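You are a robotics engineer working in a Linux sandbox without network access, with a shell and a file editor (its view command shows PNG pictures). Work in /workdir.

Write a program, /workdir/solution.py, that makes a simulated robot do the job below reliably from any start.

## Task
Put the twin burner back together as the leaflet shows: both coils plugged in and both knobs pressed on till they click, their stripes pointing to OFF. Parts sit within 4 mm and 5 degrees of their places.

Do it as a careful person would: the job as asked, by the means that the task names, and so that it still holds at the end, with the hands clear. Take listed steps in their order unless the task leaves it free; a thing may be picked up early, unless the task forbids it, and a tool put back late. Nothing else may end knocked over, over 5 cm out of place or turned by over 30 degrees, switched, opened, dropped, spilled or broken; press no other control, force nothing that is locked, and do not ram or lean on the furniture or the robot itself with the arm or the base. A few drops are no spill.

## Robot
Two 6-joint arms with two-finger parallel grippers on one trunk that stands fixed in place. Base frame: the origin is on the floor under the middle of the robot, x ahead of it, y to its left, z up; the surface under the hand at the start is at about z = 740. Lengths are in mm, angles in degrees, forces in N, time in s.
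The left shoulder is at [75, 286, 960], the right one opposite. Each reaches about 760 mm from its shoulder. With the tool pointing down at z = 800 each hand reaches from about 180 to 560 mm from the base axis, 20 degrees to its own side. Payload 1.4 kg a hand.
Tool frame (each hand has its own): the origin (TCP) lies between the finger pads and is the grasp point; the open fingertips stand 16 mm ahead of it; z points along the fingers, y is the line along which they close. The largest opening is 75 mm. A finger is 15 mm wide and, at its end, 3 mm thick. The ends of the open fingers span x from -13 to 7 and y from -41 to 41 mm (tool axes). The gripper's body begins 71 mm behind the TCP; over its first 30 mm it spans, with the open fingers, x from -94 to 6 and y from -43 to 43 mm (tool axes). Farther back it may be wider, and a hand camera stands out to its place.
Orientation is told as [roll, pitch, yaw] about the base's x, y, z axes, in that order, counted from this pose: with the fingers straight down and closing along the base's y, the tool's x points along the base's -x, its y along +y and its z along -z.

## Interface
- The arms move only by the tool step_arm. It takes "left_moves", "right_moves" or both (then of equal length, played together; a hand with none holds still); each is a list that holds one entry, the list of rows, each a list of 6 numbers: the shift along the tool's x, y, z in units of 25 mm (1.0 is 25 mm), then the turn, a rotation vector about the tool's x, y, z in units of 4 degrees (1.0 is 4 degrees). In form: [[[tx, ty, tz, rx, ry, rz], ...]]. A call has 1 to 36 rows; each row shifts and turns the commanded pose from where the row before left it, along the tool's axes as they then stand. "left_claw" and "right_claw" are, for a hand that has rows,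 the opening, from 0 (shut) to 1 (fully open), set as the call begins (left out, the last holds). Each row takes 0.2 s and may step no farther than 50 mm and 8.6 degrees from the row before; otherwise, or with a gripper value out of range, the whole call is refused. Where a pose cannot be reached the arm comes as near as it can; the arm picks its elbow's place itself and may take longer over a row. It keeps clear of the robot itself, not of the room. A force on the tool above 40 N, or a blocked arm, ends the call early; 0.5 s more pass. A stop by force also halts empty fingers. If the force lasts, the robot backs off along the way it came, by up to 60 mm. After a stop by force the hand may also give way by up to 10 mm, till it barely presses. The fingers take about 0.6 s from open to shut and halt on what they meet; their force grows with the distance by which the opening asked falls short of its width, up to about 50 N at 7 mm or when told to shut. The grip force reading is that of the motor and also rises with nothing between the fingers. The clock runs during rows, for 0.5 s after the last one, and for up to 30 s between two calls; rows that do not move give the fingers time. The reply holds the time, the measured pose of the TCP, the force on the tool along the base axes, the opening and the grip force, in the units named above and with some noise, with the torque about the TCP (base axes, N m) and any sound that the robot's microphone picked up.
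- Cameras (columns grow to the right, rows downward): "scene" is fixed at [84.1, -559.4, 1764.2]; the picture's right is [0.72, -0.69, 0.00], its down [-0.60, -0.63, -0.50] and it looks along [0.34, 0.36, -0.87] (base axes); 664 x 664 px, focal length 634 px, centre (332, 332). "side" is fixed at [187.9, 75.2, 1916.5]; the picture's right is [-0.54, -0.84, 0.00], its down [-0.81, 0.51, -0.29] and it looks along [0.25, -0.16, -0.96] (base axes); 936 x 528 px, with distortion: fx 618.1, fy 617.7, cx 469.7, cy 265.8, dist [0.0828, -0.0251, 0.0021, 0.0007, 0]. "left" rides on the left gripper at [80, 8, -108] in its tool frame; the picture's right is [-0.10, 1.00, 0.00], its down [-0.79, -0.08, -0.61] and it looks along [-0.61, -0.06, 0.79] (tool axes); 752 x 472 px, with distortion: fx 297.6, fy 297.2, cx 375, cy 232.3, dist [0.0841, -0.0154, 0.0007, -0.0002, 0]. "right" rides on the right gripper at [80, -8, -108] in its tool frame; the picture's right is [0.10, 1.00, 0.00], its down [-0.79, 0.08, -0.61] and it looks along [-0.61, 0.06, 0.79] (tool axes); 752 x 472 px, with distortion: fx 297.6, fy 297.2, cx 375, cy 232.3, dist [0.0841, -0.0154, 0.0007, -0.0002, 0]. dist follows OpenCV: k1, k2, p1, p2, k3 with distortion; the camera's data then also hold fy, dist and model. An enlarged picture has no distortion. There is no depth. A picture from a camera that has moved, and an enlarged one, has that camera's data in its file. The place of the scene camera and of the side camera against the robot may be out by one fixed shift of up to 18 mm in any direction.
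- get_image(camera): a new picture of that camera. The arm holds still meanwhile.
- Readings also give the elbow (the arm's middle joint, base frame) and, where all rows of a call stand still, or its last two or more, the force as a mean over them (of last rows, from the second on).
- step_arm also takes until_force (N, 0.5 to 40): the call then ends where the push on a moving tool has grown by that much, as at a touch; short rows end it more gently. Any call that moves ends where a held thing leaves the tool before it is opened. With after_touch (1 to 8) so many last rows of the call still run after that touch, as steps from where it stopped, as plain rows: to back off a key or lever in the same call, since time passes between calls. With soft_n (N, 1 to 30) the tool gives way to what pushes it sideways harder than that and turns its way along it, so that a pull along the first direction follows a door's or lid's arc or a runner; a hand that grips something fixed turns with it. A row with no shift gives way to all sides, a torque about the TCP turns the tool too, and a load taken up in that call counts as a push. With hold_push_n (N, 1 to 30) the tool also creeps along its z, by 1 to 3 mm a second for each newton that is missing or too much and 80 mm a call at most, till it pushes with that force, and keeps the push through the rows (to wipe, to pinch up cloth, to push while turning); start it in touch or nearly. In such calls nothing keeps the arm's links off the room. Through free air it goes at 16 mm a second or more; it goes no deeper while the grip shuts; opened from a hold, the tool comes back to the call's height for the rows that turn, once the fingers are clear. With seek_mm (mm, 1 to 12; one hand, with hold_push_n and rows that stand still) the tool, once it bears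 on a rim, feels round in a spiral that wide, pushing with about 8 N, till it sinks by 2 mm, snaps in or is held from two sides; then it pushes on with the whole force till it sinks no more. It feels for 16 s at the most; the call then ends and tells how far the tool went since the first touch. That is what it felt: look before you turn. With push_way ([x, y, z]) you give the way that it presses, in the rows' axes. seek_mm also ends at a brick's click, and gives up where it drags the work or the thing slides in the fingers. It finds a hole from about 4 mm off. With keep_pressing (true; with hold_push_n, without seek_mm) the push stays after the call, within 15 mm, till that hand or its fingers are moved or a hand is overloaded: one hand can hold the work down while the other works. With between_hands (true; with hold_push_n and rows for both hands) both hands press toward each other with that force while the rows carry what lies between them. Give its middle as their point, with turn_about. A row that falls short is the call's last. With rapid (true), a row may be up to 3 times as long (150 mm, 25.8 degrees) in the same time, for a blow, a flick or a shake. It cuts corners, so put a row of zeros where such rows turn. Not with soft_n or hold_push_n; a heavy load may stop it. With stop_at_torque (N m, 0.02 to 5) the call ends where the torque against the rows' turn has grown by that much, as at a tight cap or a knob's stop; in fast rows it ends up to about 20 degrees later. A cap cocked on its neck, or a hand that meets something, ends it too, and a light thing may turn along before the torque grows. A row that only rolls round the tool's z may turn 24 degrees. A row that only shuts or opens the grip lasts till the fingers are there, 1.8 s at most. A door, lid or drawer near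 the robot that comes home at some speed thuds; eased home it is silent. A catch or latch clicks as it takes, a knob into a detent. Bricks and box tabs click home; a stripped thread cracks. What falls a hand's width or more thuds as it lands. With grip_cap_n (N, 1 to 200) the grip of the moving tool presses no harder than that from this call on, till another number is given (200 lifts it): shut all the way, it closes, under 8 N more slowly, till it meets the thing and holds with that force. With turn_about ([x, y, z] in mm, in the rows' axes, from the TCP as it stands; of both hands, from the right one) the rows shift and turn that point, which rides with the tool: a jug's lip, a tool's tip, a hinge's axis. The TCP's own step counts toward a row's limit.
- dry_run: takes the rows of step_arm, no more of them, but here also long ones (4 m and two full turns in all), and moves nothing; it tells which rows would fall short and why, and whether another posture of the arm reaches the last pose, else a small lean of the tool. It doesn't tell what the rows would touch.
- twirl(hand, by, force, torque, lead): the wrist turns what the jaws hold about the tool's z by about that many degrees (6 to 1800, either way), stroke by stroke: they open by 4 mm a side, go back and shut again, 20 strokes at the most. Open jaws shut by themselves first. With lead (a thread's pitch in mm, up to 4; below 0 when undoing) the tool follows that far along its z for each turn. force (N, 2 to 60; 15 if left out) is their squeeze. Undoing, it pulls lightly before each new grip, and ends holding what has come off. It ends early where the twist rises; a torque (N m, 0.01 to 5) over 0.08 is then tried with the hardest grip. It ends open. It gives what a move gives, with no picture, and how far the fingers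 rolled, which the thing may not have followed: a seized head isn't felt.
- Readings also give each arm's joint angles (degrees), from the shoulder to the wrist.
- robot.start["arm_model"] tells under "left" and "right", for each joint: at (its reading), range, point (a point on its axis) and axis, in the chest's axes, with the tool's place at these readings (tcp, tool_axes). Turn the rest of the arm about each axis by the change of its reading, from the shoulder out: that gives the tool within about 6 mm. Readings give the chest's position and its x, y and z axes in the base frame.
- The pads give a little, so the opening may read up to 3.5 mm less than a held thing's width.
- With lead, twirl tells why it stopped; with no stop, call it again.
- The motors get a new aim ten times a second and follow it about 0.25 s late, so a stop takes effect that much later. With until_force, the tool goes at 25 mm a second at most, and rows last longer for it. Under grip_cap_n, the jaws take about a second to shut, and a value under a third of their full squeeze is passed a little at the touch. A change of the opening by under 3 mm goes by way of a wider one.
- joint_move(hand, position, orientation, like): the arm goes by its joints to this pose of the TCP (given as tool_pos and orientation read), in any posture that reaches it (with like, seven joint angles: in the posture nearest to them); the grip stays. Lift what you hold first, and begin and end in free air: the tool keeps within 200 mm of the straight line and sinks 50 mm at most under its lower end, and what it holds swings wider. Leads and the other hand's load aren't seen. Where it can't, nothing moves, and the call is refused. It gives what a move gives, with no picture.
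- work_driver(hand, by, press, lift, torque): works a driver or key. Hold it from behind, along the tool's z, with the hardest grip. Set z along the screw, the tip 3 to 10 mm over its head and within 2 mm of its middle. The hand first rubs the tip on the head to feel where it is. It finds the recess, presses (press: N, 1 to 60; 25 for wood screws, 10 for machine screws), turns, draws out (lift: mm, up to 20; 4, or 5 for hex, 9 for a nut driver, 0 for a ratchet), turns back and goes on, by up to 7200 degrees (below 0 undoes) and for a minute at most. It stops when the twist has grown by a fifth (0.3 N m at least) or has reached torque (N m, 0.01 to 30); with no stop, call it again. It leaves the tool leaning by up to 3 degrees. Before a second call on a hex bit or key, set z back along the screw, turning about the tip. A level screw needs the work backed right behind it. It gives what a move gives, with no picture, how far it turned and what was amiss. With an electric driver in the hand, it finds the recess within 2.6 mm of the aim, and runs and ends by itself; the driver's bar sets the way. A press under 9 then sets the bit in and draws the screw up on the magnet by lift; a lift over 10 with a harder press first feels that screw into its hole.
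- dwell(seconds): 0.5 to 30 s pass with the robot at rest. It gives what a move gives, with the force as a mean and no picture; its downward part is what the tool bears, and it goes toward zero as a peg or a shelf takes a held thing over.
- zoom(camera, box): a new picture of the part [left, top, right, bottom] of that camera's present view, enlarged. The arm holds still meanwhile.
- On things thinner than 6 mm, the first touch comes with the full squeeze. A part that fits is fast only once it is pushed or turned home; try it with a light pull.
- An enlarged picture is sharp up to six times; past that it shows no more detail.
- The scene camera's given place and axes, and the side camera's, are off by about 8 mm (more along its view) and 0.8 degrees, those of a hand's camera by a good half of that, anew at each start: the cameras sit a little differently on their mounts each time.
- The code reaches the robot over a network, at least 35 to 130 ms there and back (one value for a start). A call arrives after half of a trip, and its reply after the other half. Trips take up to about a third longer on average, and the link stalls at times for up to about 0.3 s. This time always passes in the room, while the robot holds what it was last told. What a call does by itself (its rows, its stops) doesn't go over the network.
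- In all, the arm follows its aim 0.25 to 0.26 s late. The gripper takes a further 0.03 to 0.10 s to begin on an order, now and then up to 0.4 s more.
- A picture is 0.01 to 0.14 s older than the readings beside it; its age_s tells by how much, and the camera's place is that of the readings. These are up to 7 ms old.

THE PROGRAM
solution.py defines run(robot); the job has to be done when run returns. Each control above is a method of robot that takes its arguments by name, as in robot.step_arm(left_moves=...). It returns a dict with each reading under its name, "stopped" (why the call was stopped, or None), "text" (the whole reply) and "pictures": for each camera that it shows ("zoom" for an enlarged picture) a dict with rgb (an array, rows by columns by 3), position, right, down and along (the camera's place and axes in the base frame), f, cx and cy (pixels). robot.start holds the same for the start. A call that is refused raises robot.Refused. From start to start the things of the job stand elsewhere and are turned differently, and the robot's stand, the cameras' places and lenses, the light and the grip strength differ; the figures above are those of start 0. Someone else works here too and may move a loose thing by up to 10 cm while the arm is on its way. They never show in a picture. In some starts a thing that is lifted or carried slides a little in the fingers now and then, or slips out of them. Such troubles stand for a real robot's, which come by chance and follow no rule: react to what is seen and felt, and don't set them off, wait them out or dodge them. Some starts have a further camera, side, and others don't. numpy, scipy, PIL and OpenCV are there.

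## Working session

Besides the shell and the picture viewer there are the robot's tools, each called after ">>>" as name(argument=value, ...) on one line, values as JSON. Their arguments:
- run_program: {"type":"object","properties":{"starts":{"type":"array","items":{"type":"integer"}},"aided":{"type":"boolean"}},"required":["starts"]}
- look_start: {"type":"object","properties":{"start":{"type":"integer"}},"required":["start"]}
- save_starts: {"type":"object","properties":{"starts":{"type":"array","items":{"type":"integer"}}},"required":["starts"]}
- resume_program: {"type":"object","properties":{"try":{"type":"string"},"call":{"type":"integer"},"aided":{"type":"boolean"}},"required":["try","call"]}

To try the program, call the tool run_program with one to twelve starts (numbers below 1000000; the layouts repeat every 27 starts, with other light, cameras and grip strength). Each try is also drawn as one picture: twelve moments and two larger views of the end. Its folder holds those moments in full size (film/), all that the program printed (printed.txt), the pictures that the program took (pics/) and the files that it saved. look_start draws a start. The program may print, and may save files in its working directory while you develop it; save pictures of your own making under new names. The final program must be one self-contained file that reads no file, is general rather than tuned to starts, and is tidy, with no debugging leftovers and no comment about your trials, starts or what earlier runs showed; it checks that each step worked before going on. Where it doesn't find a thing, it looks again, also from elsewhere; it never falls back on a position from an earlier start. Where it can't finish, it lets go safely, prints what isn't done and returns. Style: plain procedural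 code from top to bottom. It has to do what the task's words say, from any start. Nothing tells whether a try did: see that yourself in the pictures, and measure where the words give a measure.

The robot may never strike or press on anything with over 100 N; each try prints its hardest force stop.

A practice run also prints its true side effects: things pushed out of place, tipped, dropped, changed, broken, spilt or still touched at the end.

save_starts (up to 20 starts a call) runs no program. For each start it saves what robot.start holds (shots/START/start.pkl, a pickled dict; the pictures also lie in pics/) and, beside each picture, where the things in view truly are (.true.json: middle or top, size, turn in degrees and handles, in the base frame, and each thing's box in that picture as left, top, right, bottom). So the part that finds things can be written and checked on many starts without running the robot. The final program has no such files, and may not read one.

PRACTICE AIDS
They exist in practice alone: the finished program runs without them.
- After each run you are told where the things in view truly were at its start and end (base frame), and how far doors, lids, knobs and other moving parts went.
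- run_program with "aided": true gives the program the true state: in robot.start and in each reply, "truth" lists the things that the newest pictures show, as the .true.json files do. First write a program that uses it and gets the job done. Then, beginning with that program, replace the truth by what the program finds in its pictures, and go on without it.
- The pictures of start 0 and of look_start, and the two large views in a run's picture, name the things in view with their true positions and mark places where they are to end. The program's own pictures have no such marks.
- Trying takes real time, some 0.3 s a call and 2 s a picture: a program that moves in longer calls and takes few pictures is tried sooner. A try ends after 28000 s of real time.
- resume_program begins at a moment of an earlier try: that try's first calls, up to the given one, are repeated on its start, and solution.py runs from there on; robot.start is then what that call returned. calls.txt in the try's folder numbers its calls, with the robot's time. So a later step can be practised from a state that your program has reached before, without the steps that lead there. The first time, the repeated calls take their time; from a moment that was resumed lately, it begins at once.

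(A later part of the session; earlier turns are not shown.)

```bash
cd /workdir; ls; ls dev runs; wc -l dev/*.py; cat dev/mk.sh; cat dev/p1_core.py
```

```text
dev
pics
runs
shots
solution.py
start0
dev:
T.py
d0_log.py
e1.py
e2.py
e3.py
e4.py
e5.py
ed.py
kin.py
logw.py
mk.sh
models0.py
mont.py
mov0.py
p1_core.py
p2_see.py
p3_cal.py
p4_find.py
p5_hand.py
p6_job.py
py
tools.py
vis.py

runs:
002_start0
003_start0
004_start0
004_start2
004_start5
005_start0
005_start12
005_start17
005_start19
006_start13
006_start3
006_start6
006_start9
007_start0
007_start1
007_start10
007_start11
007_start16
007_start18
007_start19
007_start4
007_start6
007_start9
   72 dev/T.py
   43 dev/d0_log.py
   24 dev/e1.py
   28 dev/e2.py
   41 dev/e3.py
   21 dev/e4.py
   11 dev/e5.py
   13 dev/ed.py
   55 dev/kin.py
   18 dev/logw.py
   24 dev/models0.py
   11 dev/mont.py
   36 dev/mov0.py
  307 dev/p1_core.py
  389 dev/p2_see.py
  113 dev/p3_cal.py
  100 dev/p4_find.py
  154 dev/p5_hand.py
   43 dev/p6_job.py
   42 dev/tools.py
  134 dev/vis.py
 1679 total
#!/bin/bash
cd /workdir/dev; cat p[0-9]_*.py "$@" > ../solution.py
"""Puts the twin burner together: drip bowls, trim rings, coils, knobs.

Things are found and measured by fitting their edges in the hand cameras' pictures.
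Poses are 4 x 4 matrices in the robot's base frame, in mm.
"""
import itertools

import cv2
import numpy as np

TABLE, BOARD, DECK = 740.0, 748.0, 788.0
HANDS = ('left', 'right')


# ---------------------------------------------------------------- geometry

def unit(v):
    v = np.asarray(v, float)
    return v / (np.linalg.norm(v, axis=-1, keepdims=True) + 1e-12)


def frame(R=np.eye(3), p=(0, 0, 0)):
    T = np.eye(4)
    T[:3, :3], T[:3, 3] = R, p
    return T


def inverse(T):
    return frame(T[:3, :3].T, -T[:3, :3].T @ T[:3, 3])


def apply(T, P):
    return np.asarray(P, float) @ T[:3, :3].T + T[:3, 3]


def turn(v):
    return cv2.Rodrigues(np.array(v, float))[0]


def turn_vector(R):
    v = np.array([R[2, 1] - R[1, 2], R[0, 2] - R[2, 0], R[1, 0] - R[0, 1]]) / 2
    sin, cos = np.linalg.norm(v), (np.trace(R) - 1) / 2
    return v * np.arctan2(sin, cos) / max(sin, 1e-12) if cos > -0.9 else cv2.Rodrigues(R)[0].ravel()


def squared_up(columns):
    u, _, vt = np.linalg.svd(np.array(columns, float).T)
    return u @ vt


def spin(yaw):
    return turn([0, 0, np.radians(yaw)])


def pointing(yaw, lean=0.0, roll=0.0):
    """Tool axes: fingers down, then leaning away from the hand's camera, which looks along yaw."""
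    return spin(yaw) @ turn([0, -np.radians(lean), 0]) @ turn([np.radians(roll), 0, 0]) @ np.diag([-1.0, 1.0, -1.0])


def yaw_of(T):
    return np.degrees(np.arctan2(T[1, 0], T[0, 0]))


def tilt_of(T):
    return np.degrees(np.arccos(np.clip(T[2, 2], -1, 1)))


def wrap(angle):
    return (angle + 180) % 360 - 180


def shifted(T, by):
    return frame(T[:3, :3], T[:3, 3] + by)


def nudged(T, x, pivot):
    R = turn(np.radians(x[3:6]))
    return frame(R, pivot - R @ pivot + x[:3]) @ T


def gap(A, B):
    """Shift (mm) and turn (degrees) that lead from pose A to pose B."""
    return np.r_[B[:3, 3] - A[:3, 3], np.degrees(turn_vector(B[:3, :3] @ A[:3, :3].T))]


def between(A, B, share):
    return nudged(A, gap(A, B) * share, A[:3, 3])


def least_squares(residuals, x, rounds=6):
    """Gauss-Newton steps in which residuals far over 2 count less."""
    for _ in range(rounds):
        r = residuals(x)
        J = np.stack([(residuals(x + 0.01 * d) - r) / 0.01 for d in np.eye(len(x))], 1)
        w = 1 / np.sqrt(1 + (r / 2) ** 2)
        x = x - np.linalg.solve(J.T @ (J * w[:, None]), J.T @ (w * r))
    return x


# ---------------------------------------------------------------- the arms

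JOINTS = [0, 1, 3, 4, 5, 6]
SLACK = np.radians([0.5, 1.55, 1.05, 1.15, 1.05, 0.85])    # how far friction lets each joint trail its aim
LEAST_STEP = np.radians(0.3)                               # a joint that breaks loose goes at least so far


def read_pose(reply, hand):
    roll, pitch, yaw = reply[hand + '_orientation']
    return frame(pointing(yaw, -pitch, roll), reply[hand + '_tool_pos'])


def camera_pose(picture):
    return frame(squared_up([picture['right'], picture['down'], picture['along']]), picture['position'])


def make_arm(robot, hand):
    model, picture = robot.start['arm_model'][hand], robot.start['pictures'][hand]
    chest = np.array(robot.start['chest position'], float)
    mount = inverse(read_pose(robot.start, hand)) @ camera_pose(picture)
    arm = dict(robot=robot, hand=hand, side=1 if hand == 'left' else -1,
               at=np.radians(model['at'])[JOINTS], range=np.radians(model['range'])[JOINTS],
               points=np.array(model['point'])[JOINTS] + chest, axes=unit(model['axis'])[JOINTS],
               tool=frame(squared_up(model['tool_axes']), model['tcp'] + chest),
               offset=np.zeros(6), sag=np.zeros(6),
               told_mount=mount, seen_mount=mount, mount=mount, lens=make_lens(picture), lead=np.array([-SLACK, SLACK]), load=None)
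    take_readings(arm, robot.start)
    arm['aim'] = arm['q']
    return arm


def chain(arm, q):
    """The tool's pose and the joints' axes and points at these angles."""
    R, p, axes, points = np.eye(3), np.zeros(3), [], []
    for axis, point, angle in zip(arm['axes'], arm['points'], q - arm['at']):
        axes.append(R @ axis)
        points.append(R @ point + p)
        R = R @ turn(axis * angle)
        p = points[-1] - R @ point
    return frame(R, p) @ arm['tool'], np.array(axes), np.array(points)


def true_chain(arm, q):
    """The same as the arm truly stands: each joint is off by a fixed angle and sags under its load."""
    T, axes, points = chain(arm, q)
    weights = [(2, 13.0, points[2]), (3, 10.0, points[3]), (6, 10.0, apply(T, [-44, 0, -110]))]
    torque = np.zeros(6)
    for borne_by, weight, place in weights:
        lever = (place - points[:borne_by]) / 1000
        torque[:borne_by] += weight * (lever[:, 0] * axes[:borne_by, 1] - lever[:, 1] * axes[:borne_by, 0])
    return chain(arm, q + arm['offset'] + arm['sag'] * torque)


def tool_pose(arm, q=None):
    return true_chain(arm, arm['q'] if q is None else q)[0]


def jacobian(axes, points, at):
    return np.vstack([np.cross(axes, at - points).T, np.degrees(axes.T)])


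def solve(arm, goal, q, kinematics=true_chain):
    """Joint readings near q that put the tool at the goal, and how far they miss it."""
    weight = np.array([1, 1, 1, 3, 3, 3.0])
    for _ in range(25):
        T, axes, points = kinematics(arm, q)
        error = gap(T, goal) * weight
        if np.abs(error).max() < 0.01:
            break
        J = jacobian(axes, points, T[:3, 3]) * weight[:, None]
        step = np.linalg.solve(J.T @ J + 9 * np.eye(6), J.T @ error)
        q = np.clip(q + step * min(1, 0.5 / np.abs(step).max()), *arm['range'].T)
    return q, np.abs(error).max()


def bearing(arm, p):
    d = np.asarray(p)[:2] - arm['points'][0, :2]
    return np.degrees(np.arctan2(d[1], d[0]))


def distance(arm, p):
    return np.linalg.norm(np.asarray(p)[:2] - arm['points'][0, :2])


def posture(arm, goal, margin=5.0):
    """Joint readings for a tool pose, or None if it lies out of easy reach."""
    home, q = arm['tool'], arm['at'].copy()
    swing = wrap(bearing(arm, apply(goal, [-44, 0, -200])) - bearing(arm, apply(home, [-44, 0, -200])))
    twist = wrap(np.degrees(np.arctan2(-goal[0, 1], goal[1, 1]) - np.arctan2(-home[0, 1], home[1, 1])) - swing)
    q[[0, 5]] += np.radians([swing, twist]) * np.sign(arm['axes'][[0, 5], 2])
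    q[5] = np.radians(wrap(np.degrees(q[5])))
    q, miss = solve(arm, goal, np.clip(q, *arm['range'].T))
    room = np.degrees(np.minimum(q - arm['range'][:, 0], arm['range'][:, 1] - q))
    return q if miss < 0.3 and room.min() > margin and room[2] > 2 * margin else None


def take_readings(arm, reply):
    hand = arm['hand']
    arm['q'] = solve(arm, read_pose(reply, hand), np.radians(reply[hand + '_joint angles'])[JOINTS], chain)[0]
    arm['width'] = reply[hand + '_width']
    arm['reply'] = reply


def rows_between(A, B):
    size = gap(A, B)
    count = int(max(np.linalg.norm(size[:3]) / 48, np.linalg.norm(size[3:]) / 8.3)) + 1
    poses = [between(A, B, k / count) for k in range(count + 1)]
    steps = [inverse(a) @ b for a, b in zip(poses, poses[1:])]
    return [np.r_[T[:3, 3] / 25, np.degrees(turn_vector(T[:3, :3])) / 4].tolist() for T in steps]


def send(arm, rows, opening=None, **options):
    if opening is not None:
        options[arm['hand'] + '_claw'] = float(np.clip(opening / 75, 0, 1))
    reply = arm['robot'].step_arm(**{arm['hand'] + '_moves': [rows]}, **options)
    take_readings(arm, reply)
    return reply


def play(arm, path, still=2, opening=None, free=True, **options):
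    """Runs through a list of joint readings, aiming ahead of each joint by what friction holds it back."""
    before = at = arm['q']
    rows, way = [], np.zeros(6, int)
    for q in path:
        moves = np.abs(q - at) > np.radians(0.08)
        way = np.where(moves, q > at, way)
        aim = np.where(moves, q + arm['lead'][way, range(6)], arm['aim'])
        aim = np.clip(aim, arm['range'][:, 0] + 0.005, arm['range'][:, 1] - 0.005)
        rows += rows_between(chain(arm, arm['aim'])[0], chain(arm, aim)[0])
        arm['aim'], at = aim, np.where(moves, q, at)
    rows += [[0.0] * 6] * still
    for k in range(0, len(rows), 36):
        reply = send(arm, rows[k:k + 36], opening if k == 0 else None, **options)
        if reply['stopped']:
            arm['aim'] = arm['q']
            return reply
    if free:
        learn_lead(arm, before, at, way)
    return reply


def learn_lead(arm, before, wanted, way):
    trail = arm['aim'] - arm['q']
    for j in range(6):
        sign = 2 * way[j] - 1
        surprise = trail[j] - arm['lead'][way[j], j]
        slow = LEAST_STEP * 0.9 < abs(wanted[j] - before[j]) < np.radians(6)
        if slow and (abs(arm['q'][j] - before[j]) > np.radians(0.1) or sign * surprise > 0):
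            arm['lead'][way[j], j] += 0.6 * surprise
            arm['lead'][1 - way[j], j] += 0.3 * surprise
        beyond = trail[j] - np.clip(trail[j], arm['lead'][0, j] - 2 * LEAST_STEP, arm['lead'][1, j] + 2 * LEAST_STEP)
        arm['lead'][:, j] += beyond


def eased(count):
    s = np.arange(1, count + 1) / count
    return (s + s * s * (3 - 2 * s) * 2) / 3


def glide(arm, goal, step=12.0, **options):
    """Moves the tool in a straight line."""
    start, q, path = tool_pose(arm), arm['q'], []
    size = gap(start, goal)
    for share in eased(int(max(np.linalg.norm(size[:3]) / step, np.linalg.norm(size[3:]) / 4)) + 1):
        q = solve(arm, between(start, goal, share), q)[0]
        path.append(q)
    return play(arm, path, **options)


def swing(arm, q_goal, floor=0.0, **options):
    """Moves by the joints, with the tool's height changing evenly and not under the floor."""
    q_start, path = arm['q'], []
    z_start, z_goal = tool_pose(arm)[2, 3], tool_pose(arm, q_goal)[2, 3]
    poses = [tool_pose(arm, q_start + (q_goal - q_start) * s) for s in np.linspace(0, 1, 7)]
    steps = np.array([gap(a, b) for a, b in zip(poses, poses[1:])])
    count = int(max(np.linalg.norm(steps[:, :3], axis=1).sum() / 33, np.linalg.norm(steps[:, 3:], axis=1).sum() / 6)) + 2
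    for share in eased(count)[:-1]:
        q = q_start + (q_goal - q_start) * share
        T = tool_pose(arm, q)
        T[2, 3] = max(z_start + (z_goal - z_start) * share, floor)
        path.append(solve(arm, T, q)[0])
    return play(arm, path + [q_goal], **options)


def settle(arm, goal, point=(0, 0, 0), weight=(1, 1, 1, 0.6, 0.6, 0.6), within=0.8, tries=4):
    """Brings a point of the tool to its goal by steps of the few joints that serve best."""
    offset, weight = frame(p=point), np.array(weight, float)
    for attempt in range(tries + 1):
        T, axes, points = true_chain(arm, arm['q'])
        error = gap(T @ offset, goal @ offset) * weight
        if np.linalg.norm(error) < within or attempt == tries:
            break
        J = jacobian(axes, points, apply(T, point)) * weight[:, None]
        best, least = None, 0.9 * error @ error
        for used in map(np.array, itertools.product((0, 1), repeat=6)):
            step = np.linalg.solve((J * used).T @ (J * used) + 100 * np.eye(6), (J * used).T @ error)
            step = used * np.sign(step) * np.maximum(np.abs(step), LEAST_STEP)
            cost = np.sum((error - J @ step) ** 2) + np.sum((J * used * np.radians(0.1)) ** 2)
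            if cost < least:
                best, least = step, cost
        if best is None:
            break
        play(arm, [arm['q'] + best])
    return np.linalg.norm(error)


def set_opening(arm, opening, rows=4, **options):
    return send(arm, [[0.0] * 6] * rows, opening, **options)
```

```bash
cd /workdir; cat dev/p2_see.py
```

```text
# ---------------------------------------------------------------- pictures

def make_lens(picture):
    return dict(f=np.array([picture['f'], picture.get('fy', picture['f'])]), dist=picture.get('dist'),
                centre=np.array([picture['cx'], picture['cy']]) - 0.5, size=picture['rgb'].shape[1::-1])


def project(view, P):
    X = (np.asarray(P, float) - view['pose'][:3, 3]) @ view['pose'][:3, :3]
    u = X[..., :2] / np.maximum(X[..., 2:], 1e-3)
    if view['dist'] is not None:
        k1, k2, p1, p2, _ = view['dist']
        x, y = u[..., 0], u[..., 1]
        r2 = np.minimum(x * x + y * y, 3.0)
        k = 1 + r2 * (k1 + r2 * k2)
        u = np.stack([x * k + 2 * p1 * x * y + p2 * (r2 + 2 * x * x), y * k + p1 * (r2 + 2 * y * y) + 2 * p2 * x * y], -1)
    return np.clip(u * view['f'] + view['centre'], -2e4, 2e4)


def sample(image, u, mode=cv2.INTER_LINEAR):
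    return cv2.remap(image, u[..., 0].astype(np.float32), u[..., 1].astype(np.float32), mode)


def is_free(view, u):
    return sample(view['free'], u if u.ndim == 3 else u[:, None], cv2.INTER_NEAREST).reshape(u.shape[:-1]) > 0


def without(view, T, solids, margin=1.0):
    """The view with the places blanked that these convex solids hide."""
    hidden = np.zeros_like(view['free'])
    for solid in solids:
        cv2.fillConvexPoly(hidden, cv2.convexHull(project(view, apply(T, solid)).astype(np.int32)), 1)
    pixels = int(margin * view['f'][0] / 140)
    return dict(view, free=view['free'] & (1 - cv2.dilate(hidden, np.ones((2 * pixels + 1,) * 2, np.uint8))))


def gripper_solids(width):
    tip = [[4, 0, 16], [4, 3, 16], [-9, 0, 16], [-9, 3, 16], [4, 7, -6], [7, 10, -22], [7, 0, -22], [-42, 0, -22]]
    root = [[7, 10, -22], [7, 0, -22], [-42, 0, -22], [-85, 0, -58], [7, 0, -58], [7, 25, -52], [7, 25, -62], [-20, 25, -62]]
    body = list(itertools.product((7, -85), (-44, 44), (-61, -80)))
    return [np.add(part, [0, width / 2, 0]) * [1, side, 1] for part in (tip, root) for side in (1, -1)] + [body]


def make_view(arm, picture):
    q = solve(arm, camera_pose(picture) @ inverse(arm['told_mount']), arm['q'], chain)[0]
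    tool = tool_pose(arm, q)
    view = dict(make_lens(picture), q=q, tool=tool, pose=tool @ arm['mount'],
                rgb=cv2.GaussianBlur(picture['rgb'].astype(np.float32), (0, 0), 0.7),
                free=np.ones(picture['rgb'].shape[:2], np.uint8))
    return without(view, tool, gripper_solids(arm['width']))


def look(arm):
    return make_view(arm, arm['robot'].get_image(camera=arm['hand'])['pictures'][arm['hand']])


def look_closely(arm, points):
    """An enlarged picture of the part of the view that holds these points."""
    size = np.array(arm['lens']['size'], float)
    u = np.clip(project(dict(arm['lens'], pose=tool_pose(arm) @ arm['mount']), points), 0, size)
    half = size * np.clip(np.max(np.ptp(u, axis=0) / size) / 2, 1 / 10, 0.49)
    middle = np.clip((u.min(0) + u.max(0)) / 2, half, size - half)
    box = np.r_[middle - half, middle + half].astype(int).tolist()
    return make_view(arm, arm['robot'].zoom(camera=arm['hand'], box=box)['pictures']['zoom'])


def from_above(view, middle, half, mm=2.0):
    """The view redrawn as if the camera, where it stands, looked straight down on a level patch."""
    eye, size = view['pose'][:3, 3], (np.array(half[::-1]) * 2 / mm).astype(int)
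    columns, rows = np.meshgrid(np.arange(size[0]) - size[0] / 2, np.arange(size[1]) - size[1] / 2)
    P = np.array(middle) - np.stack([rows * mm, columns * mm, 0 * rows], -1)
    u, X = project(view, P), apply(inverse(view['pose']), P)
    return dict(pose=frame(np.array([[0, -1, 0], [-1, 0, 0], [0, 0, -1]]), eye), f=np.full(2, (eye[2] - middle[2]) / mm), dist=None,
                centre=size / 2 + (np.array(middle) - eye)[1::-1] / mm, rgb=sample(view['rgb'], u),
                free=(is_free(view, u) & (X[..., 2] > 0.5 * np.linalg.norm(X, axis=-1))).astype(np.uint8))


# ---------------------------------------------------------------- edge models
# An edge is a row: point, direction, side, kind. Its kind tells what rises towards that side:
# anything either way, the brightest colour channel, the dimmest one, or the saturation.

ANY, BRIGHT, PALE, VIVID = range(4)
UP = np.array([0.0, 0.0, 1.0])


def shades(rgb):
    most, least = np.maximum(np.maximum(rgb[..., 0], rgb[..., 1]), rgb[..., 2]), np.minimum(np.minimum(rgb[..., 0], rgb[..., 1]), rgb[..., 2])
    return most, least, 200 * (most - least) / (most + 20)


def edges(P, along, side, kind):
    return np.c_[P, np.broadcast_to(along, P.shape), np.broadcast_to(side, P.shape), np.full(len(P), kind)]


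def rays(count):
    angle = np.arange(count) * 2 * np.pi / count
    return np.c_[np.cos(angle), np.sin(angle), np.zeros(count)]


def circle(centre, radius, sign, kind, count=72):
    out = rays(count)
    return edges(centre + radius * out, np.cross(UP, out), sign * out, kind)


def segment(a, b, side, kind, count):
    a, b = np.array(a, float), np.array(b, float)
    return edges(a + (b - a) * ((np.arange(count) + 0.5) / count)[:, None], unit(b - a), side, kind)


def tube(E, radius, eye, kind):
    """The two outlines of a dark tube around a line of edges."""
    across = unit(np.cross(E[:, 3:6], E[:, :3] - eye))
    return np.vstack([edges(E[:, :3] + s * radius * across, E[:, 3:6], s * across, kind) for s in (1, -1)])


def rod(a, b, radius, eye, kind, count):
    return tube(segment(a, b, 0, kind, count), radius, eye, kind)


def drum(*profile):
    return np.vstack([rays(32) * radius + UP * height for radius, height in profile])


def brick(xs, ys, zs):
    return np.array(list(itertools.product(xs, ys, zs)), float)


def flattened(P, eye):
    ahead = unit(-eye)
    right = unit(np.cross(ahead, [0.31, 0.95, 0.02]))
    X = (P - eye) @ np.array([right, np.cross(ahead, right), ahead]).T
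    return (X[:, :2] / X[:, 2:] * np.linalg.norm(eye)).astype(np.float32)


def clear_of(E, solids, eye, margin=0.4):
    """Those edges that are seen beside the solids, not before or behind them."""
    u = flattened(E[:, :3], eye)
    keep = np.ones(len(E), bool)
    for solid in solids:
        hull = cv2.convexHull(flattened(solid, eye))[:, 0]
        out = unit(np.roll(hull, -1, 0) - hull) @ [[0, -1], [1, 0]]
        keep &= np.max(np.sum((u[:, None] - hull) * out, 2), 1) > margin
    return E[keep]


def outline(solid, eye, kind, count):
    flat = flattened(solid, eye)
    order = cv2.convexHull(flat, returnPoints=False)[:, 0]
    after = np.roll(order, -1)
    length = np.linalg.norm(flat[after] - flat[order], axis=1)
    way = (np.arange(count) + 0.5) / count * length.sum()
    k = np.searchsorted(np.cumsum(length), way)
    along = solid[after[k]] - solid[order[k]]
    P = solid[after[k]] - along * ((np.cumsum(length)[k] - way) / length[k])[:, None]
    side = unit(np.cross(along, P - eye))
    return edges(P, unit(along), side * np.sign(np.sum(side * (P - solid.mean(0)), 1))[:, None], kind)


def finger_edges(width):
    z = [15.3, 10, 2, -6, -14, -22, -30]
    outer = np.c_[[4, 3.7, 3.85, 3.65, 5.6, 6.5, 6.7], [2.84, 3.97, 5.27, 6.83, 7.2, 9.5, 12.75], z]
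    inner = np.c_[[-9, -13.8, -20.4, -27.5, -34.6, -41.3, -48.5], [0.1, 0.1, 0.05, 0.5, 1, 1.4, 2], z]
    tip = np.array([[4, 0.5, 16], [4, 1.9, 16]])
    E = []
    for s in (1, -1):
        for line, side in ((outer, [0, s, 0]), (inner, [0, -s, 0]), (tip, UP)):
            line = (line + [0, width / 2, 0]) * [1, s, 1]
            E += [segment(a, b, side, BRIGHT, 6) for a, b in zip(line, line[1:])]
    return np.vstack(E)


# The burner's frame: on the deck, midway between the wells, x towards the terminal blocks and OFF.
# The parts' frames: in the middle of their undersides, x towards the prongs or the stripe.
BASE = dict(well_y=100.8, well_r=69.3, stem_x=-88.6, stem_y=31.3, stem_r=2.95, stem_h=13.0, block_x=99.2, block_d=21.4,
            block_w=22.0, block_h=21.7, hole_y=12.0, hole_z=15.5, hole_w=2.9, hole_h=2.7, near=-121.0, far=122.3, end=195.0)
BOWL = dict(r=77.5, rim_z=22.0, h=23.0, lip=66.4, lip_z=21.9, hole=19.9, hole_z=1.3)
RING = dict(r=86.0, top_r=85.5, h=8.0, inner=70.1)
COIL = dict(r0=33.2, pitch=11.75, tube=3.7, z=11.2, hub_r=13.0, hub_h=13.6, leg_r=80.5, leg_h=6.9, leg_w=1.25,
            plate_x0=86.0, plate_x1=96.0, plate_w=15.6, plate_h=10.5, lead_y=12.0, lead_z=7.3, lead_r=3.0, prong_r=1.5, tip=112.0)
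KNOB = dict(r=17.0, rim=7.0, top_r=15.6, skirt=8.8, long=16.1, thick=5.9, h=22.2, round=1.7, stripe0=1.9, stripe1=14.6, stripe_w=1.55)


def block_edges(side):
    d = BASE
    x, y, w, h = d['block_x'], side * d['well_y'], d['block_w'], d['block_h']
    E = [segment([x + depth, y - w + 1, h], [x + depth, y + w - 1, h], UP, ANY, 12) for depth in (0, d['block_d'])]
    for s in (1, -1):
        E.append(segment([x, y + s * w, 2], [x, y + s * w, h - 1], [0, s, 0], ANY, 6))
        E.append(segment([x + 1, y + s * w, h], [x + d['block_d'] - 1, y + s * w, h], [0, s, 0], ANY, 6))
        hole = np.array([x, y + s * d['hole_y'], d['hole_z']])
        for out, along, size in ((np.array([0, 1, 0]), UP, d['hole_w']), (UP, np.array([0, 1, 0]), d['hole_h'])):
            E += [segment(hole + k * size * out - 1.8 * along, hole + k * size * out + 1.8 * along, k * out, BRIGHT, 3) for k in (1, -1)]
    return np.vstack(E)


def stem_edges(side, eye, count=6):
    foot = np.array([BASE['stem_x'], side * BASE['stem_y'], 0])
    return rod(foot + 1.5 * UP, foot + 10 * UP, BASE['stem_r'], eye, PALE, count)


def deck_edges(eye):
    near, far, end, E = BASE['near'] + 3, BASE['far'] - 3, BASE['end'] - 3, []
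    for a, b, out in (([near, -185], [near, 185], [-1, 0, 0]), ([far, -70], [far, 70], [1, 0, 0]),
                      ([-115, end], [115, end], [0, 1, 0]), ([-115, -end], [115, -end], [0, -1, 0])):
        if (eye - np.r_[a, 0]) @ out < -8:
            sides = rod(np.r_[a, -3], np.r_[b, -3], 3, eye, PALE, 30)
            E.append(sides[sides[:, 6:9] @ (out + UP) > 0] * [1, 1, 1, 1, 1, 1, -1, -1, -1, 1])
    return np.vstack(E)


def base_edges(eye, wells=(1, -1), stems=(1, -1)):
    return np.vstack([deck_edges(eye), block_edges(1), block_edges(-1)] + [stem_edges(s, eye) for s in stems]
                     + [circle([0, s * BASE['well_y'], 0], BASE['well_r'], 1, BRIGHT) for s in wells])


def bowl_edges(eye, kind=VIVID):
    d = BOWL
    return np.vstack([circle(UP * d['rim_z'], d['r'], 1, kind), circle(UP * d['lip_z'], d['lip'], 1, ANY, 24),
                      circle(UP * d['hole_z'], d['hole'], -1, kind, 36)])


def ring_edges(eye, kind=VIVID):
    d = RING
    return np.vstack([circle(UP * d['h'], d['top_r'], 1, kind), circle(UP * d['h'], d['inner'], -1, kind)])


def coil_solids():
    d = COIL
    return [drum((d['hub_r'], 0), (d['hub_r'], d['hub_h'])), brick((d['plate_x0'], d['plate_x1']), (d['plate_w'], -d['plate_w']), (4, d['plate_h']))]


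def coil_edges(eye, kind=VIVID):
    d = COIL
    angle = np.radians(np.arange(28, 1050, 7.5))
    out = np.c_[np.cos(angle), np.sin(angle), 0 * angle]
    radius = d['r0'] + d['pitch'] * angle[:, None] / 2 / np.pi
    spiral = edges(out * radius + UP * d['z'], np.cross(UP, out) + out * d['pitch'] / 2 / np.pi / radius, 0, kind)
    outer, inner = np.split(tube(spiral, d['tube'], eye, kind), 2)
    if outer[0, 6:9] @ out[0] < 0:
        outer, inner = inner, outer
    apart = d['pitch'] * np.sum(outer[:, 6:9] * out, 1) > 2 * d['tube'] + 1.5
    E = [outer[apart | (angle > angle[-1] - 2 * np.pi)], inner[apart | (angle < angle[0] + 2 * np.pi)]]
    steel = kind if kind == VIVID else ANY
    E.append(circle(UP * d['hub_h'], d['hub_r'], 1, steel, 24))
    for along in rays(6)[1::2]:
        for across in (np.cross(UP, along), np.cross(along, UP)):
            top = UP * d['leg_h'] + across * d['leg_w']
            E += [segment(top + a * along, top + b * along, across, steel, 3) for a, b in ((17, 26), (73, d['leg_r'] - 1))]
    x0, x1, w, h = d['plate_x0'], d['plate_x1'], d['plate_w'], d['plate_h']
    E += [segment([x, -8, h], [x, 8, h], [s, 0, 0], steel, 6) for x, s in ((x0, -1), (x1, 1))]
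    for s in (1, -1):
        lead = np.array([0, s * d['lead_y'], d['lead_z']])
        E.append(segment([x0, s * w, h], [x1, s * w, h], [0, s, 0], steel, 4))
        E.append(rod(lead + [77, 0, 0], lead + [x0 - 2, 0, 0], d['lead_r'], eye, kind, 3))
        prong = rod(lead + [x1 + 1, 0, 0], lead + [d['tip'] - 4, 0, 0], d['prong_r'], eye, steel, 4)
        E.append(clear_of(prong, coil_solids()[1:], eye))
    return np.vstack(E)


def knob_solids():
    d = KNOB
    long, thick, h, r = d['long'], d['thick'], d['h'], d['round']
    fin = [brick((a, -a), (b, -b), (d['skirt'], top)) for a, b, top in ((long, thick - r, h - r), (long - r, thick, h - r), (long - r, thick - r, h))]
    return [drum((d['r'], 0), (d['r'], d['rim']), (d['top_r'], d['skirt'])), np.vstack(fin)]


def stripe_edges():
    a, b, w, h = KNOB['stripe0'], KNOB['stripe1'], KNOB['stripe_w'], KNOB['h']
    return np.vstack([segment([a, s * w, h], [b, s * w, h], [0, -s, 0], PALE, 8) for s in (1, -1)]
                     + [segment([x, -w * 0.8, h], [x, w * 0.8, h], [s, 0, 0], PALE, 3) for x, s in ((a, 1), (b, -1))])


def knob_edges(eye, _=None):
    skirt, fin = knob_solids()
    return np.vstack([clear_of(outline(skirt, eye, BRIGHT, 64), [fin], eye), clear_of(outline(fin, eye, BRIGHT, 56), [skirt], eye), stripe_edges()])


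EDGES = dict(bowl=bowl_edges, ring=ring_edges, coil=coil_edges, knob=knob_edges)


# ---------------------------------------------------------------- fitting models to pictures

def edge_pixels(view, T, E):
    P = apply(T, E[:, :3])
    u = project(view, P)
    along = unit(project(view, P + 0.1 * E[:, 3:6] @ T[:3, :3].T) - u)
    normal = np.c_[-along[:, 1], along[:, 0]]
    side = project(view, P + 0.1 * E[:, 6:9] @ T[:3, :3].T) - u
    return u, normal * np.where(np.sum(normal * side, 1) < 0, -1, 1)[:, None]


def edge_candidates(view, u, normal, kind, reach):
    """For each model edge: how far off the three best picture edges lie across it, and their strength."""
    steps = np.arange(-int(reach) - 3, int(reach) + 4)
    at = u[:, None] + steps[None, :, None] * normal[:, None]
    profile = sum(sample(view['rgb'], at + k * normal[:, None, ::-1] * [-1, 1]) for k in (-1.5, 0, 1.5)) / 3
    rise = lambda p: (p[:, 2:] - p[:, :-2]) / 2
    layers = shades(profile)
    slope = np.choose(kind[:, None].astype(int), [np.sqrt(np.mean(rise(profile) ** 2, 2))] + [rise(layer) for layer in layers])
    free = is_free(view, at)
    a, b, c = slope[:, :-2], slope[:, 1:-1], slope[:, 2:]
    strength = b / np.where(kind[:, None] == VIVID, 1.3, np.sqrt(0.1 + layers[0][:, 2:-2] / 120))
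    strength *= (b > a) & (b >= c) & (strength > 1.5) & free[:, :-4] & free[:, 4:]
    offset = steps[2:-2] + 0.5 * (a - c) / np.minimum(a - 2 * b + c, -1e-6)
    offset += (kind[:, None] == VIVID) * 0.6 * np.log((layers[0][:, 4:] + 20) / (layers[0][:, :-4] + 20))    # blur spreads the brighter side's colour
    best = np.argsort(-strength, 1)[:, :3]
    strength = np.take_along_axis(strength, best, 1)
    strength[strength < 0.25 * strength[:, :1]] = 0
    return np.where(strength > 0, np.take_along_axis(offset, best, 1), 1e3), strength


def fit(model, views, guess, spread, reaches=(12, 6, 3), pivot=(0, 0, 0), start=None):
    """Refines a pose, known within spread (mm and degrees), till the model's edges lie on the pictures' edges."""
    pivot, prior = apply(guess, pivot), np.diag(1 / np.square(np.array(spread, float)))
    x = np.zeros(6) if start is None else gap(frame(guess[:3, :3], pivot), frame(start[:3, :3], apply(start @ inverse(guess), pivot)))
    for reach in reaches:
        T, found = nudged(guess, x, pivot), []
        for view in views:
            E = model(apply(inverse(T), view['pose'][:3, 3]))
            E = E[is_free(view, project(view, apply(T, E[:, :3])))]
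            if len(E):
                u, normal = edge_pixels(view, T, E)
                J = [np.sum(normal * (project(view, apply(nudged(guess, x + d, pivot), E[:, :3])) - u), 1) for d in 0.01 * np.eye(6)]
                found.append((np.stack(J, 1) / 0.01, *edge_candidates(view, u, normal, E[:, 9], reach)))
        if not found:
            return dict(pose=T, share=0.0, count=0, info=prior)
        J, offsets, strength = (np.vstack(part) for part in zip(*found))
        step, rows = np.zeros(6), range(len(J))
        for scale in np.geomspace(max(reach * 0.6, 1), max(reach * 0.2, 0.7), 8):
            weight = np.minimum(strength / 8, 1) / (1 + ((offsets - (J @ step)[:, None]) / scale) ** 2) ** 2
            offset, weight = offsets[rows, weight.argmax(1)], weight.max(1) / (4 * scale ** 2)
            info = J.T @ (J * weight[:, None]) + prior
            step = np.linalg.solve(info, J.T @ (weight * offset) - prior @ x)
        x = x + step
    hit = np.abs(offset - J @ step) < max(1.2, reach * 0.4)
    return dict(pose=nudged(guess, x, pivot), share=hit.mean(), count=int(hit.sum()), info=info)


def slope_maps(rgb, free, blur):
    """For each kind of edge and 16 directions: how well each pixel shows such an edge."""
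    most, least, vivid = shades(rgb)
    inside = cv2.erode(free, np.ones((3, 3), np.uint8), iterations=int(blur) + 1)
    maps = {}
    for kind, layer in ((BRIGHT, 9.2 * most ** 0.6), (PALE, 9.2 * least ** 0.6), (VIVID, vivid)):
        layer = cv2.GaussianBlur(layer, (0, 0), blur)
        gx, gy = (cv2.Sobel(layer, cv2.CV_32F, 1 - k, k) * inside * blur / 3.2 for k in (0, 1))
        size = np.hypot(gx, gy) + 1e-3
        for k, (x, y, _) in enumerate(rays(16)[:8].astype(np.float32)):
            cos = (gx * x + gy * y) / size
            maps[kind, k] = cos * cos * cos * size / (size + 18)
            maps[kind, k + 8] = -maps[kind, k]
    for k in range(8):
        maps[ANY, k] = maps[ANY, k + 8] = np.maximum(np.abs(maps[BRIGHT, k]), np.abs(maps[PALE, k])) - 0.15 * inside
    return maps


def match(maps, u, normal, kind, span):
    """The mean support for edges at pixels u under every shift of up to span (columns, rows)."""
    height, width = maps[ANY, 0].shape
    score = np.zeros((2 * span[1] + 1, 2 * span[0] + 1), np.float32)
    way = np.round(np.arctan2(normal[:, 1], normal[:, 0]) * 8 / np.pi).astype(int) % 16
    for (x, y), k, w in zip(np.round(u).astype(int) - span, kind.astype(int), way):
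        part = maps[k, w][max(y, 0):max(y + len(score), 0), max(x, 0):max(x + score.shape[1], 0)]
        score[max(-y, 0):max(-y, 0) + part.shape[0], max(-x, 0):max(-x, 0) + part.shape[1]] += part
    return score / max(len(u), 1)


def peaks(score, count, apart):
    score, found = score.copy(), []
    for _ in range(count):
        _, value, _, at = cv2.minMaxLoc(score)
        found.append((value, np.array(at) - np.array(score.shape[::-1]) // 2))
        cv2.circle(score, at, int(apart), -1, -1)
    return found


def snap(model, view, guesses, span, count=1, blur=2.0, maps=None, apart=10):
    """Slides guessed poses across the picture by up to span mm; gives the best (score, pose) pairs."""
    maps, found = maps or slope_maps(view['rgb'], view['free'], blur), []
    eye = view['pose'][:3, 3]
    for T in guesses:
        E = model(apply(inverse(T), eye))
        u, normal = edge_pixels(view, T, E)
        scale = apply(inverse(view['pose']), T[:3, 3])[2] / view['f']
        for value, at in peaks(match(maps, u, normal, E[:, 9], np.minimum(span / scale, 400).astype(int)), count, apart):
            found.append((value, shifted(T, view['pose'][:3, :2] @ (at * scale))))
    return sorted(found, key=lambda pair: -pair[0])[:count]
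```

```bash
cd /workdir; cat dev/p3_cal.py dev/p4_find.py
```

```text
# ---------------------------------------------------------------- learning where the cameras and the arms truly are

LOOSE = (30, 30, 30, 5, 5, 5)
CALIBRATION_POSES = [(-55, 60, 190, -25, 0), (-70, -20, 130, -5, -4), (60, 130, 140, -125, -4), (-60, 240, 150, -30, -4), (-70, 90, 125, -40, 25),
                     (170, 190, 130, -105, 0), (-10, 110, 160, -70, -4), (-50, 130, 180, 5, 0), (0, 200, 170, -85, 0)]


class Failure(Exception):
    """A step did not work."""


def viewpoint(arm, target, away, twist=0.0, lean=-15, off=20.0):
    """The most upright posture from which the camera sees the target, off degrees from the fingers' way."""
    for lean in range(lean, 50, 4):
        R = pointing(bearing(arm, target) + twist * arm['side'], lean)
        ray = R @ [-np.sin(np.radians(off)), 0, np.cos(np.radians(off))]
        T = frame(R, np.array(target) - ray * away - R @ arm['mount'][:3, 3])
        q = posture(arm, T) if T[0, 3] > 190 and T[2, 3] > 850 else None
        if q is not None:
            return q
    return None


def parking(arm):
    return frame(pointing(20 * arm['side']), [290, 420 * arm['side'], 960])


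def park(arm):
    swing(arm, posture(arm, parking(arm)), still=0)


def measure_mount(arm, views):
    """Finds the camera's true place on the hand from the outline of the open fingers."""
    rgb = np.max([view['rgb'] for view in views], 0)
    view = dict(arm['lens'], pose=arm['told_mount'], rgb=255 * (rgb / 255) ** 0.55, free=np.ones(rgb.shape[:2], np.uint8))
    model, eye = (lambda _: finger_edges(75)), arm['told_mount'][:3, 3]
    guesses = [frame(p=arm['told_mount'][:3, 2] * depth) for depth in range(-14, 15, 2)]
    found = fit(model, [view], np.eye(4), (6, 6, 6, 0.4, 0.4, 0.4), (4, 3, 2, 2), eye, snap(model, view, guesses, 9, blur=1.2)[0][1])
    if found['share'] > 0.6:
        arm['mount'] = arm['seen_mount'] = inverse(found['pose']) @ arm['told_mount']
    return found['share'] > 0.6


def discover_base(view):
    """Finds the burner, by its two wells, in a view whose pose is only roughly known."""
    middle = np.array([380.0, 0, DECK])
    well = lambda _: circle([0, 0, 0], BASE['well_r'], 1, BRIGHT)
    wells = []
    for _, T in snap(well, from_above(view, middle, (330, 450)), [frame(p=middle + dz * UP) for dz in (-25, 0, 25)], 450, 12, 2.5):
        found = fit(well, [view], T, (20, 20, 20, 2, 2, 0.01), (8, 5, 3))
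        if found['share'] > 0.4 and all(np.linalg.norm(found['pose'][:2, 3] - other[:2]) > 40 for other in wells):
            wells.append(found['pose'][:3, 3])
    fits = [fit(base_edges, [view], frame(spin(np.degrees(np.arctan2(b[0] - a[0], a[1] - b[1]))), (a + b) / 2), LOOSE, (12, 8, 5, 3, 2))
            for a, b in itertools.permutations(wells, 2) if abs(np.linalg.norm(a - b) - 2 * BASE['well_y']) < 30]
    return max(fits, key=lambda found: found['share'], default=dict(share=0.0))


def sight_base(view, guess):
    found = dict(share=0.0)
    if guess is not None:
        guesses = [nudged(guess, [0, 0, dz, 0, 0, yaw], guess[:3, 3]) for dz in (-12, 0, 12) for yaw in (-4, 0, 4)]
        start = snap(base_edges, from_above(view, guess[:3, 3], (230, 290)), guesses, 60)[0][1]
        found = fit(base_edges, [view], start, LOOSE, (12, 8, 5, 3, 2))
    return found if found['share'] > 0.7 else discover_base(view)


def fit_arms(arms, sightings, base):
    """Sets the joints' offsets and sags so that all sightings of the burner agree; gives the burner's pose."""
    prior = np.r_[[2.5, 2.5, 2.5, 2.5, 2.5, 4], [0.15, 0.2, 0.6], [0.5] * 3, [0.25] * 3]

    def residuals(x):
        for arm, own in zip(arms, x[3:].reshape(len(arms), -1)):
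            arm['offset'], arm['sag'] = np.radians(own[:6]), np.radians(np.r_[0, own[6:9] + [0.05, 0.2, 0.6], 0, 0])
            arm['mount'] = nudged(arm['seen_mount'], own[9:], np.zeros(3))
        pose = frame(spin(x[2]), [x[0], x[1], DECK])
        return np.concatenate([weight @ gap(pose, tool_pose(arm, q) @ arm['mount'] @ seen) for arm, q, seen, weight in sightings]
                              + [x[3:] / np.tile(prior, len(arms))])

    x = least_squares(residuals, np.r_[base[:2, 3], yaw_of(base), np.zeros(len(prior) * len(arms))], 5)
    residuals(x)
    return frame(spin(x[2]), [x[0], x[1], DECK])


def calibrate(cell):
    """Each hand looks at the burner from several sides; that shows where it stands and how each arm errs."""
    arms, sightings, base = cell['arms'], [], None
    for arm in arms:
        park(arm)
    for arm in arms:
        views, count, knows_mount = [], 0, False
        for x, y, z, yaw, lean in CALIBRATION_POSES:
            middle = np.array([350, 0, DECK]) if base is None else base[:3, 3]
            place = middle + [x, y * arm['side'], z]
            postures = (posture(arm, frame(pointing(yaw * arm['side'], lean + more), place)) for more in range(0, 20, 4))
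            q = next((q for q in postures if q is not None), None)
            if q is None or (count >= 6 and knows_mount):
                continue
            swing(arm, q, still=3, opening=75)
            views.append(look(arm))
            found = sight_base(views[-1], base)
            if found['share'] > 0.6:
                doubt = 4 * np.linalg.inv(found['info']) + np.diag(np.square([0.7, 0.7, 0.7, 0.15, 0.15, 0.15]))
                sightings.append((arm, views[-1]['q'], inverse(views[-1]['pose']) @ found['pose'], np.linalg.inv(np.linalg.cholesky(doubt))))
                count += 1
            knows_mount = measure_mount(arm, views) or knows_mount
            if sightings:
                base = fit_arms(arms, sightings, found['pose'] if base is None else base)
        park(arm)
        if count < 3 or not knows_mount:
            raise Failure('the %s hand did not see the burner well enough' % arm['hand'])
    cell['base'] = base


# ---------------------------------------------------------------- finding the parts

RADIUS = dict(bowl=78.0, ring=86.0, coil=100.0, knob=17.0)
HEIGHT = dict(bowl=23.0, ring=8.0, coil=15.0, knob=22.0)
LYING = dict(bowl=(15, 15, 6, 3, 3, 0.01), ring=(15, 15, 6, 3, 3, 0.01), coil=(15, 15, 5, 2, 2, 10), knob=(10, 10, 6, 12, 12, 20))
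LOOKOUTS = dict(bowl=[(290, 380), (540, 380), (580, 90), (330, 120)], ring=[(540, 380), (290, 380), (580, 90), (330, 120)],
                coil=[(580, 110), (540, 380), (330, 120), (290, 380)], knob=[(600, 20), (540, 330), (330, 330), (330, 120), (560, 150)])


def surround(kind, pose, margin):
    return apply(pose, drum((RADIUS[kind] + margin, 0), (RADIUS[kind] + margin, HEIGHT[kind])))


def base_solids():
    return [brick((BASE['near'], BASE['far']), (-BASE['end'], BASE['end']), (TABLE - DECK, 0))] + [
        brick((BASE['block_x'], BASE['far']), side * BASE['well_y'] + np.array([-1, 1]) * BASE['block_w'], (0, BASE['block_h'])) for side in (1, -1)]


def round_spots(view, kind, middle, half, level=BOARD):
    """Places on a patch of the table that look like a bowl, a ring or a coil."""
    height = dict(bowl=BOWL['rim_z'], ring=RING['h'], coil=COIL['z'])[kind]
    circles = dict(bowl=[(BOWL['r'], 1)], ring=[(RING['top_r'], 1), (RING['inner'], -1)], coil=[(66, 1), (36, -1), (COIL['hub_r'], 1)])[kind]
    plan = from_above(view, np.r_[middle, level + height], half, 2.5)
    rough = lambda _: np.vstack([circle([0, 0, 0], radius, sign, VIVID, 48) for radius, sign in circles])
    found = snap(rough, plan, [frame(p=np.r_[middle, level + height])], max(half), 3, 2.0 if kind == 'coil' else 1.3, apart=20)
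    return [T[:3, 3] - height * UP for score, T in found if score > dict(bowl=0.2, ring=0.2, coil=0.12)[kind]]


def dark_spots(view, middle, half, level=BOARD):
    """Places of dark patches of about a knob's size on coloured ground."""
    plan = from_above(view, np.r_[middle, level + 4], half, 2.0)
    bright, _, vivid = shades(plan['rgb'])
    around = cv2.morphologyEx(bright, cv2.MORPH_CLOSE, cv2.getStructuringElement(cv2.MORPH_ELLIPSE, (27, 27)))
    dark = ((bright < 0.62 * around) & (bright < 120) & (plan['free'] > 0)).astype(np.uint8)
    dark = cv2.morphologyEx(cv2.morphologyEx(dark, cv2.MORPH_CLOSE, np.ones((3, 3), np.uint8)), cv2.MORPH_OPEN, np.ones((4, 4), np.uint8))
    count, labels, stats, _ = cv2.connectedComponentsWithStats(dark)
    spots = []
    for k in np.flatnonzero((stats[:, 4] > 100) & (stats[:, 4] < 900) & (stats[:, 2:4].max(1) < 50)):
        P = np.array(middle) - 2.0 * (np.argwhere(labels == k) - np.array(dark.shape) / 2)
        away = np.linalg.norm(P - view['pose'][:2, 3], axis=1)
        place = np.r_[P[away < away.min() + 34].mean(0), level]
        ground = sample(vivid, project(plan, place + 4 * UP + 30 * rays(24))[:, None])
        if np.percentile(ground, 70) > 40:
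            spots.append((np.percentile(bright[labels == k] / around[labels == k], 30), place))
    return [place for _, place in sorted(spots, key=lambda pair: pair[0])]


def measure(view, kind, guess, spread, shade=VIVID, span=0, turns=(0,)):
    """Fits a part near a guessed pose, after sliding it by up to span mm and trying it at several turns."""
    model = lambda eye: EDGES[kind](eye, shade)
    pixels = view['f'][0] / np.linalg.norm(guess[:3, 3] - view['pose'][:3, 3])
    starts = [guess]
    if span:
        maps = slope_maps(view['rgb'], view['free'], np.clip((0.6 if kind == 'knob' else 1.0) * pixels, 1, 5))
        tried = [snap(model, view, [guess @ frame(spin(yaw))], span, maps=maps)[0] for yaw in turns]
        starts = [T for _, T in sorted(tried, key=lambda pair: -pair[0])[:3]]
    reaches = np.clip(np.array([3, 2, 1, 0.5]) * pixels, [5, 4, 3, 2], [30, 16, 8, 4])
    return max((fit(model, [view], T, spread, reaches, UP * HEIGHT[kind] / 2) for T in starts), key=lambda found: found['share'])


def is_good(found, kind):
    return found['share'] > dict(bowl=0.55, ring=0.55, coil=0.5, knob=0.62)[kind] and found['count'] > 45


def table_view(cell, view):
    return without(view, cell['base'], base_solids())


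def identify(cell, arm, kind, place):
    """Looks closely at a place; gives the pose of the part that lies there, or None."""
    guess = frame(p=place)
    view = table_view(cell, look_closely(arm, surround(kind, guess, 18)))
    turns = dict(coil=range(0, 360, 8), knob=range(0, 360, 15)).get(kind, (0,))
    found = measure(view, kind, guess, LYING[kind], span=16, turns=turns)
    return found['pose'] if is_good(found, kind) else None


def parts_in_view(cell, arm, kind):
    """Yields the loose parts of a kind that this hand sees, the nearest first."""
    view = table_view(cell, look(arm))
    patch = (470, 0), (340, 700)
    spots = dark_spots(view, *patch) if kind == 'knob' else round_spots(view, kind, *patch)
    cell['clutter'] = dark_spots(view, *patch)
    for place in sorted(spots[:4], key=lambda place: distance(arm, place)):
        pose = identify(cell, arm, kind, place)
        if pose is not None:
            yield pose


def search(cell, first, kind):
    """Yields loose parts of a kind, looking from one place after the other with one hand, then the other."""
    for x, y in LOOKOUTS[kind]:
        for arm in sorted(cell['arms'], key=lambda arm: arm is not first):
            q = viewpoint(arm, [x, y * arm['side'] + 0.7 * cell['base'][1, 3], BOARD], 350)
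            if q is not None:
                take_turn(cell, arm)
                travel(arm, q, opening=0, still=3)
                yield from parts_in_view(cell, arm, kind)
```

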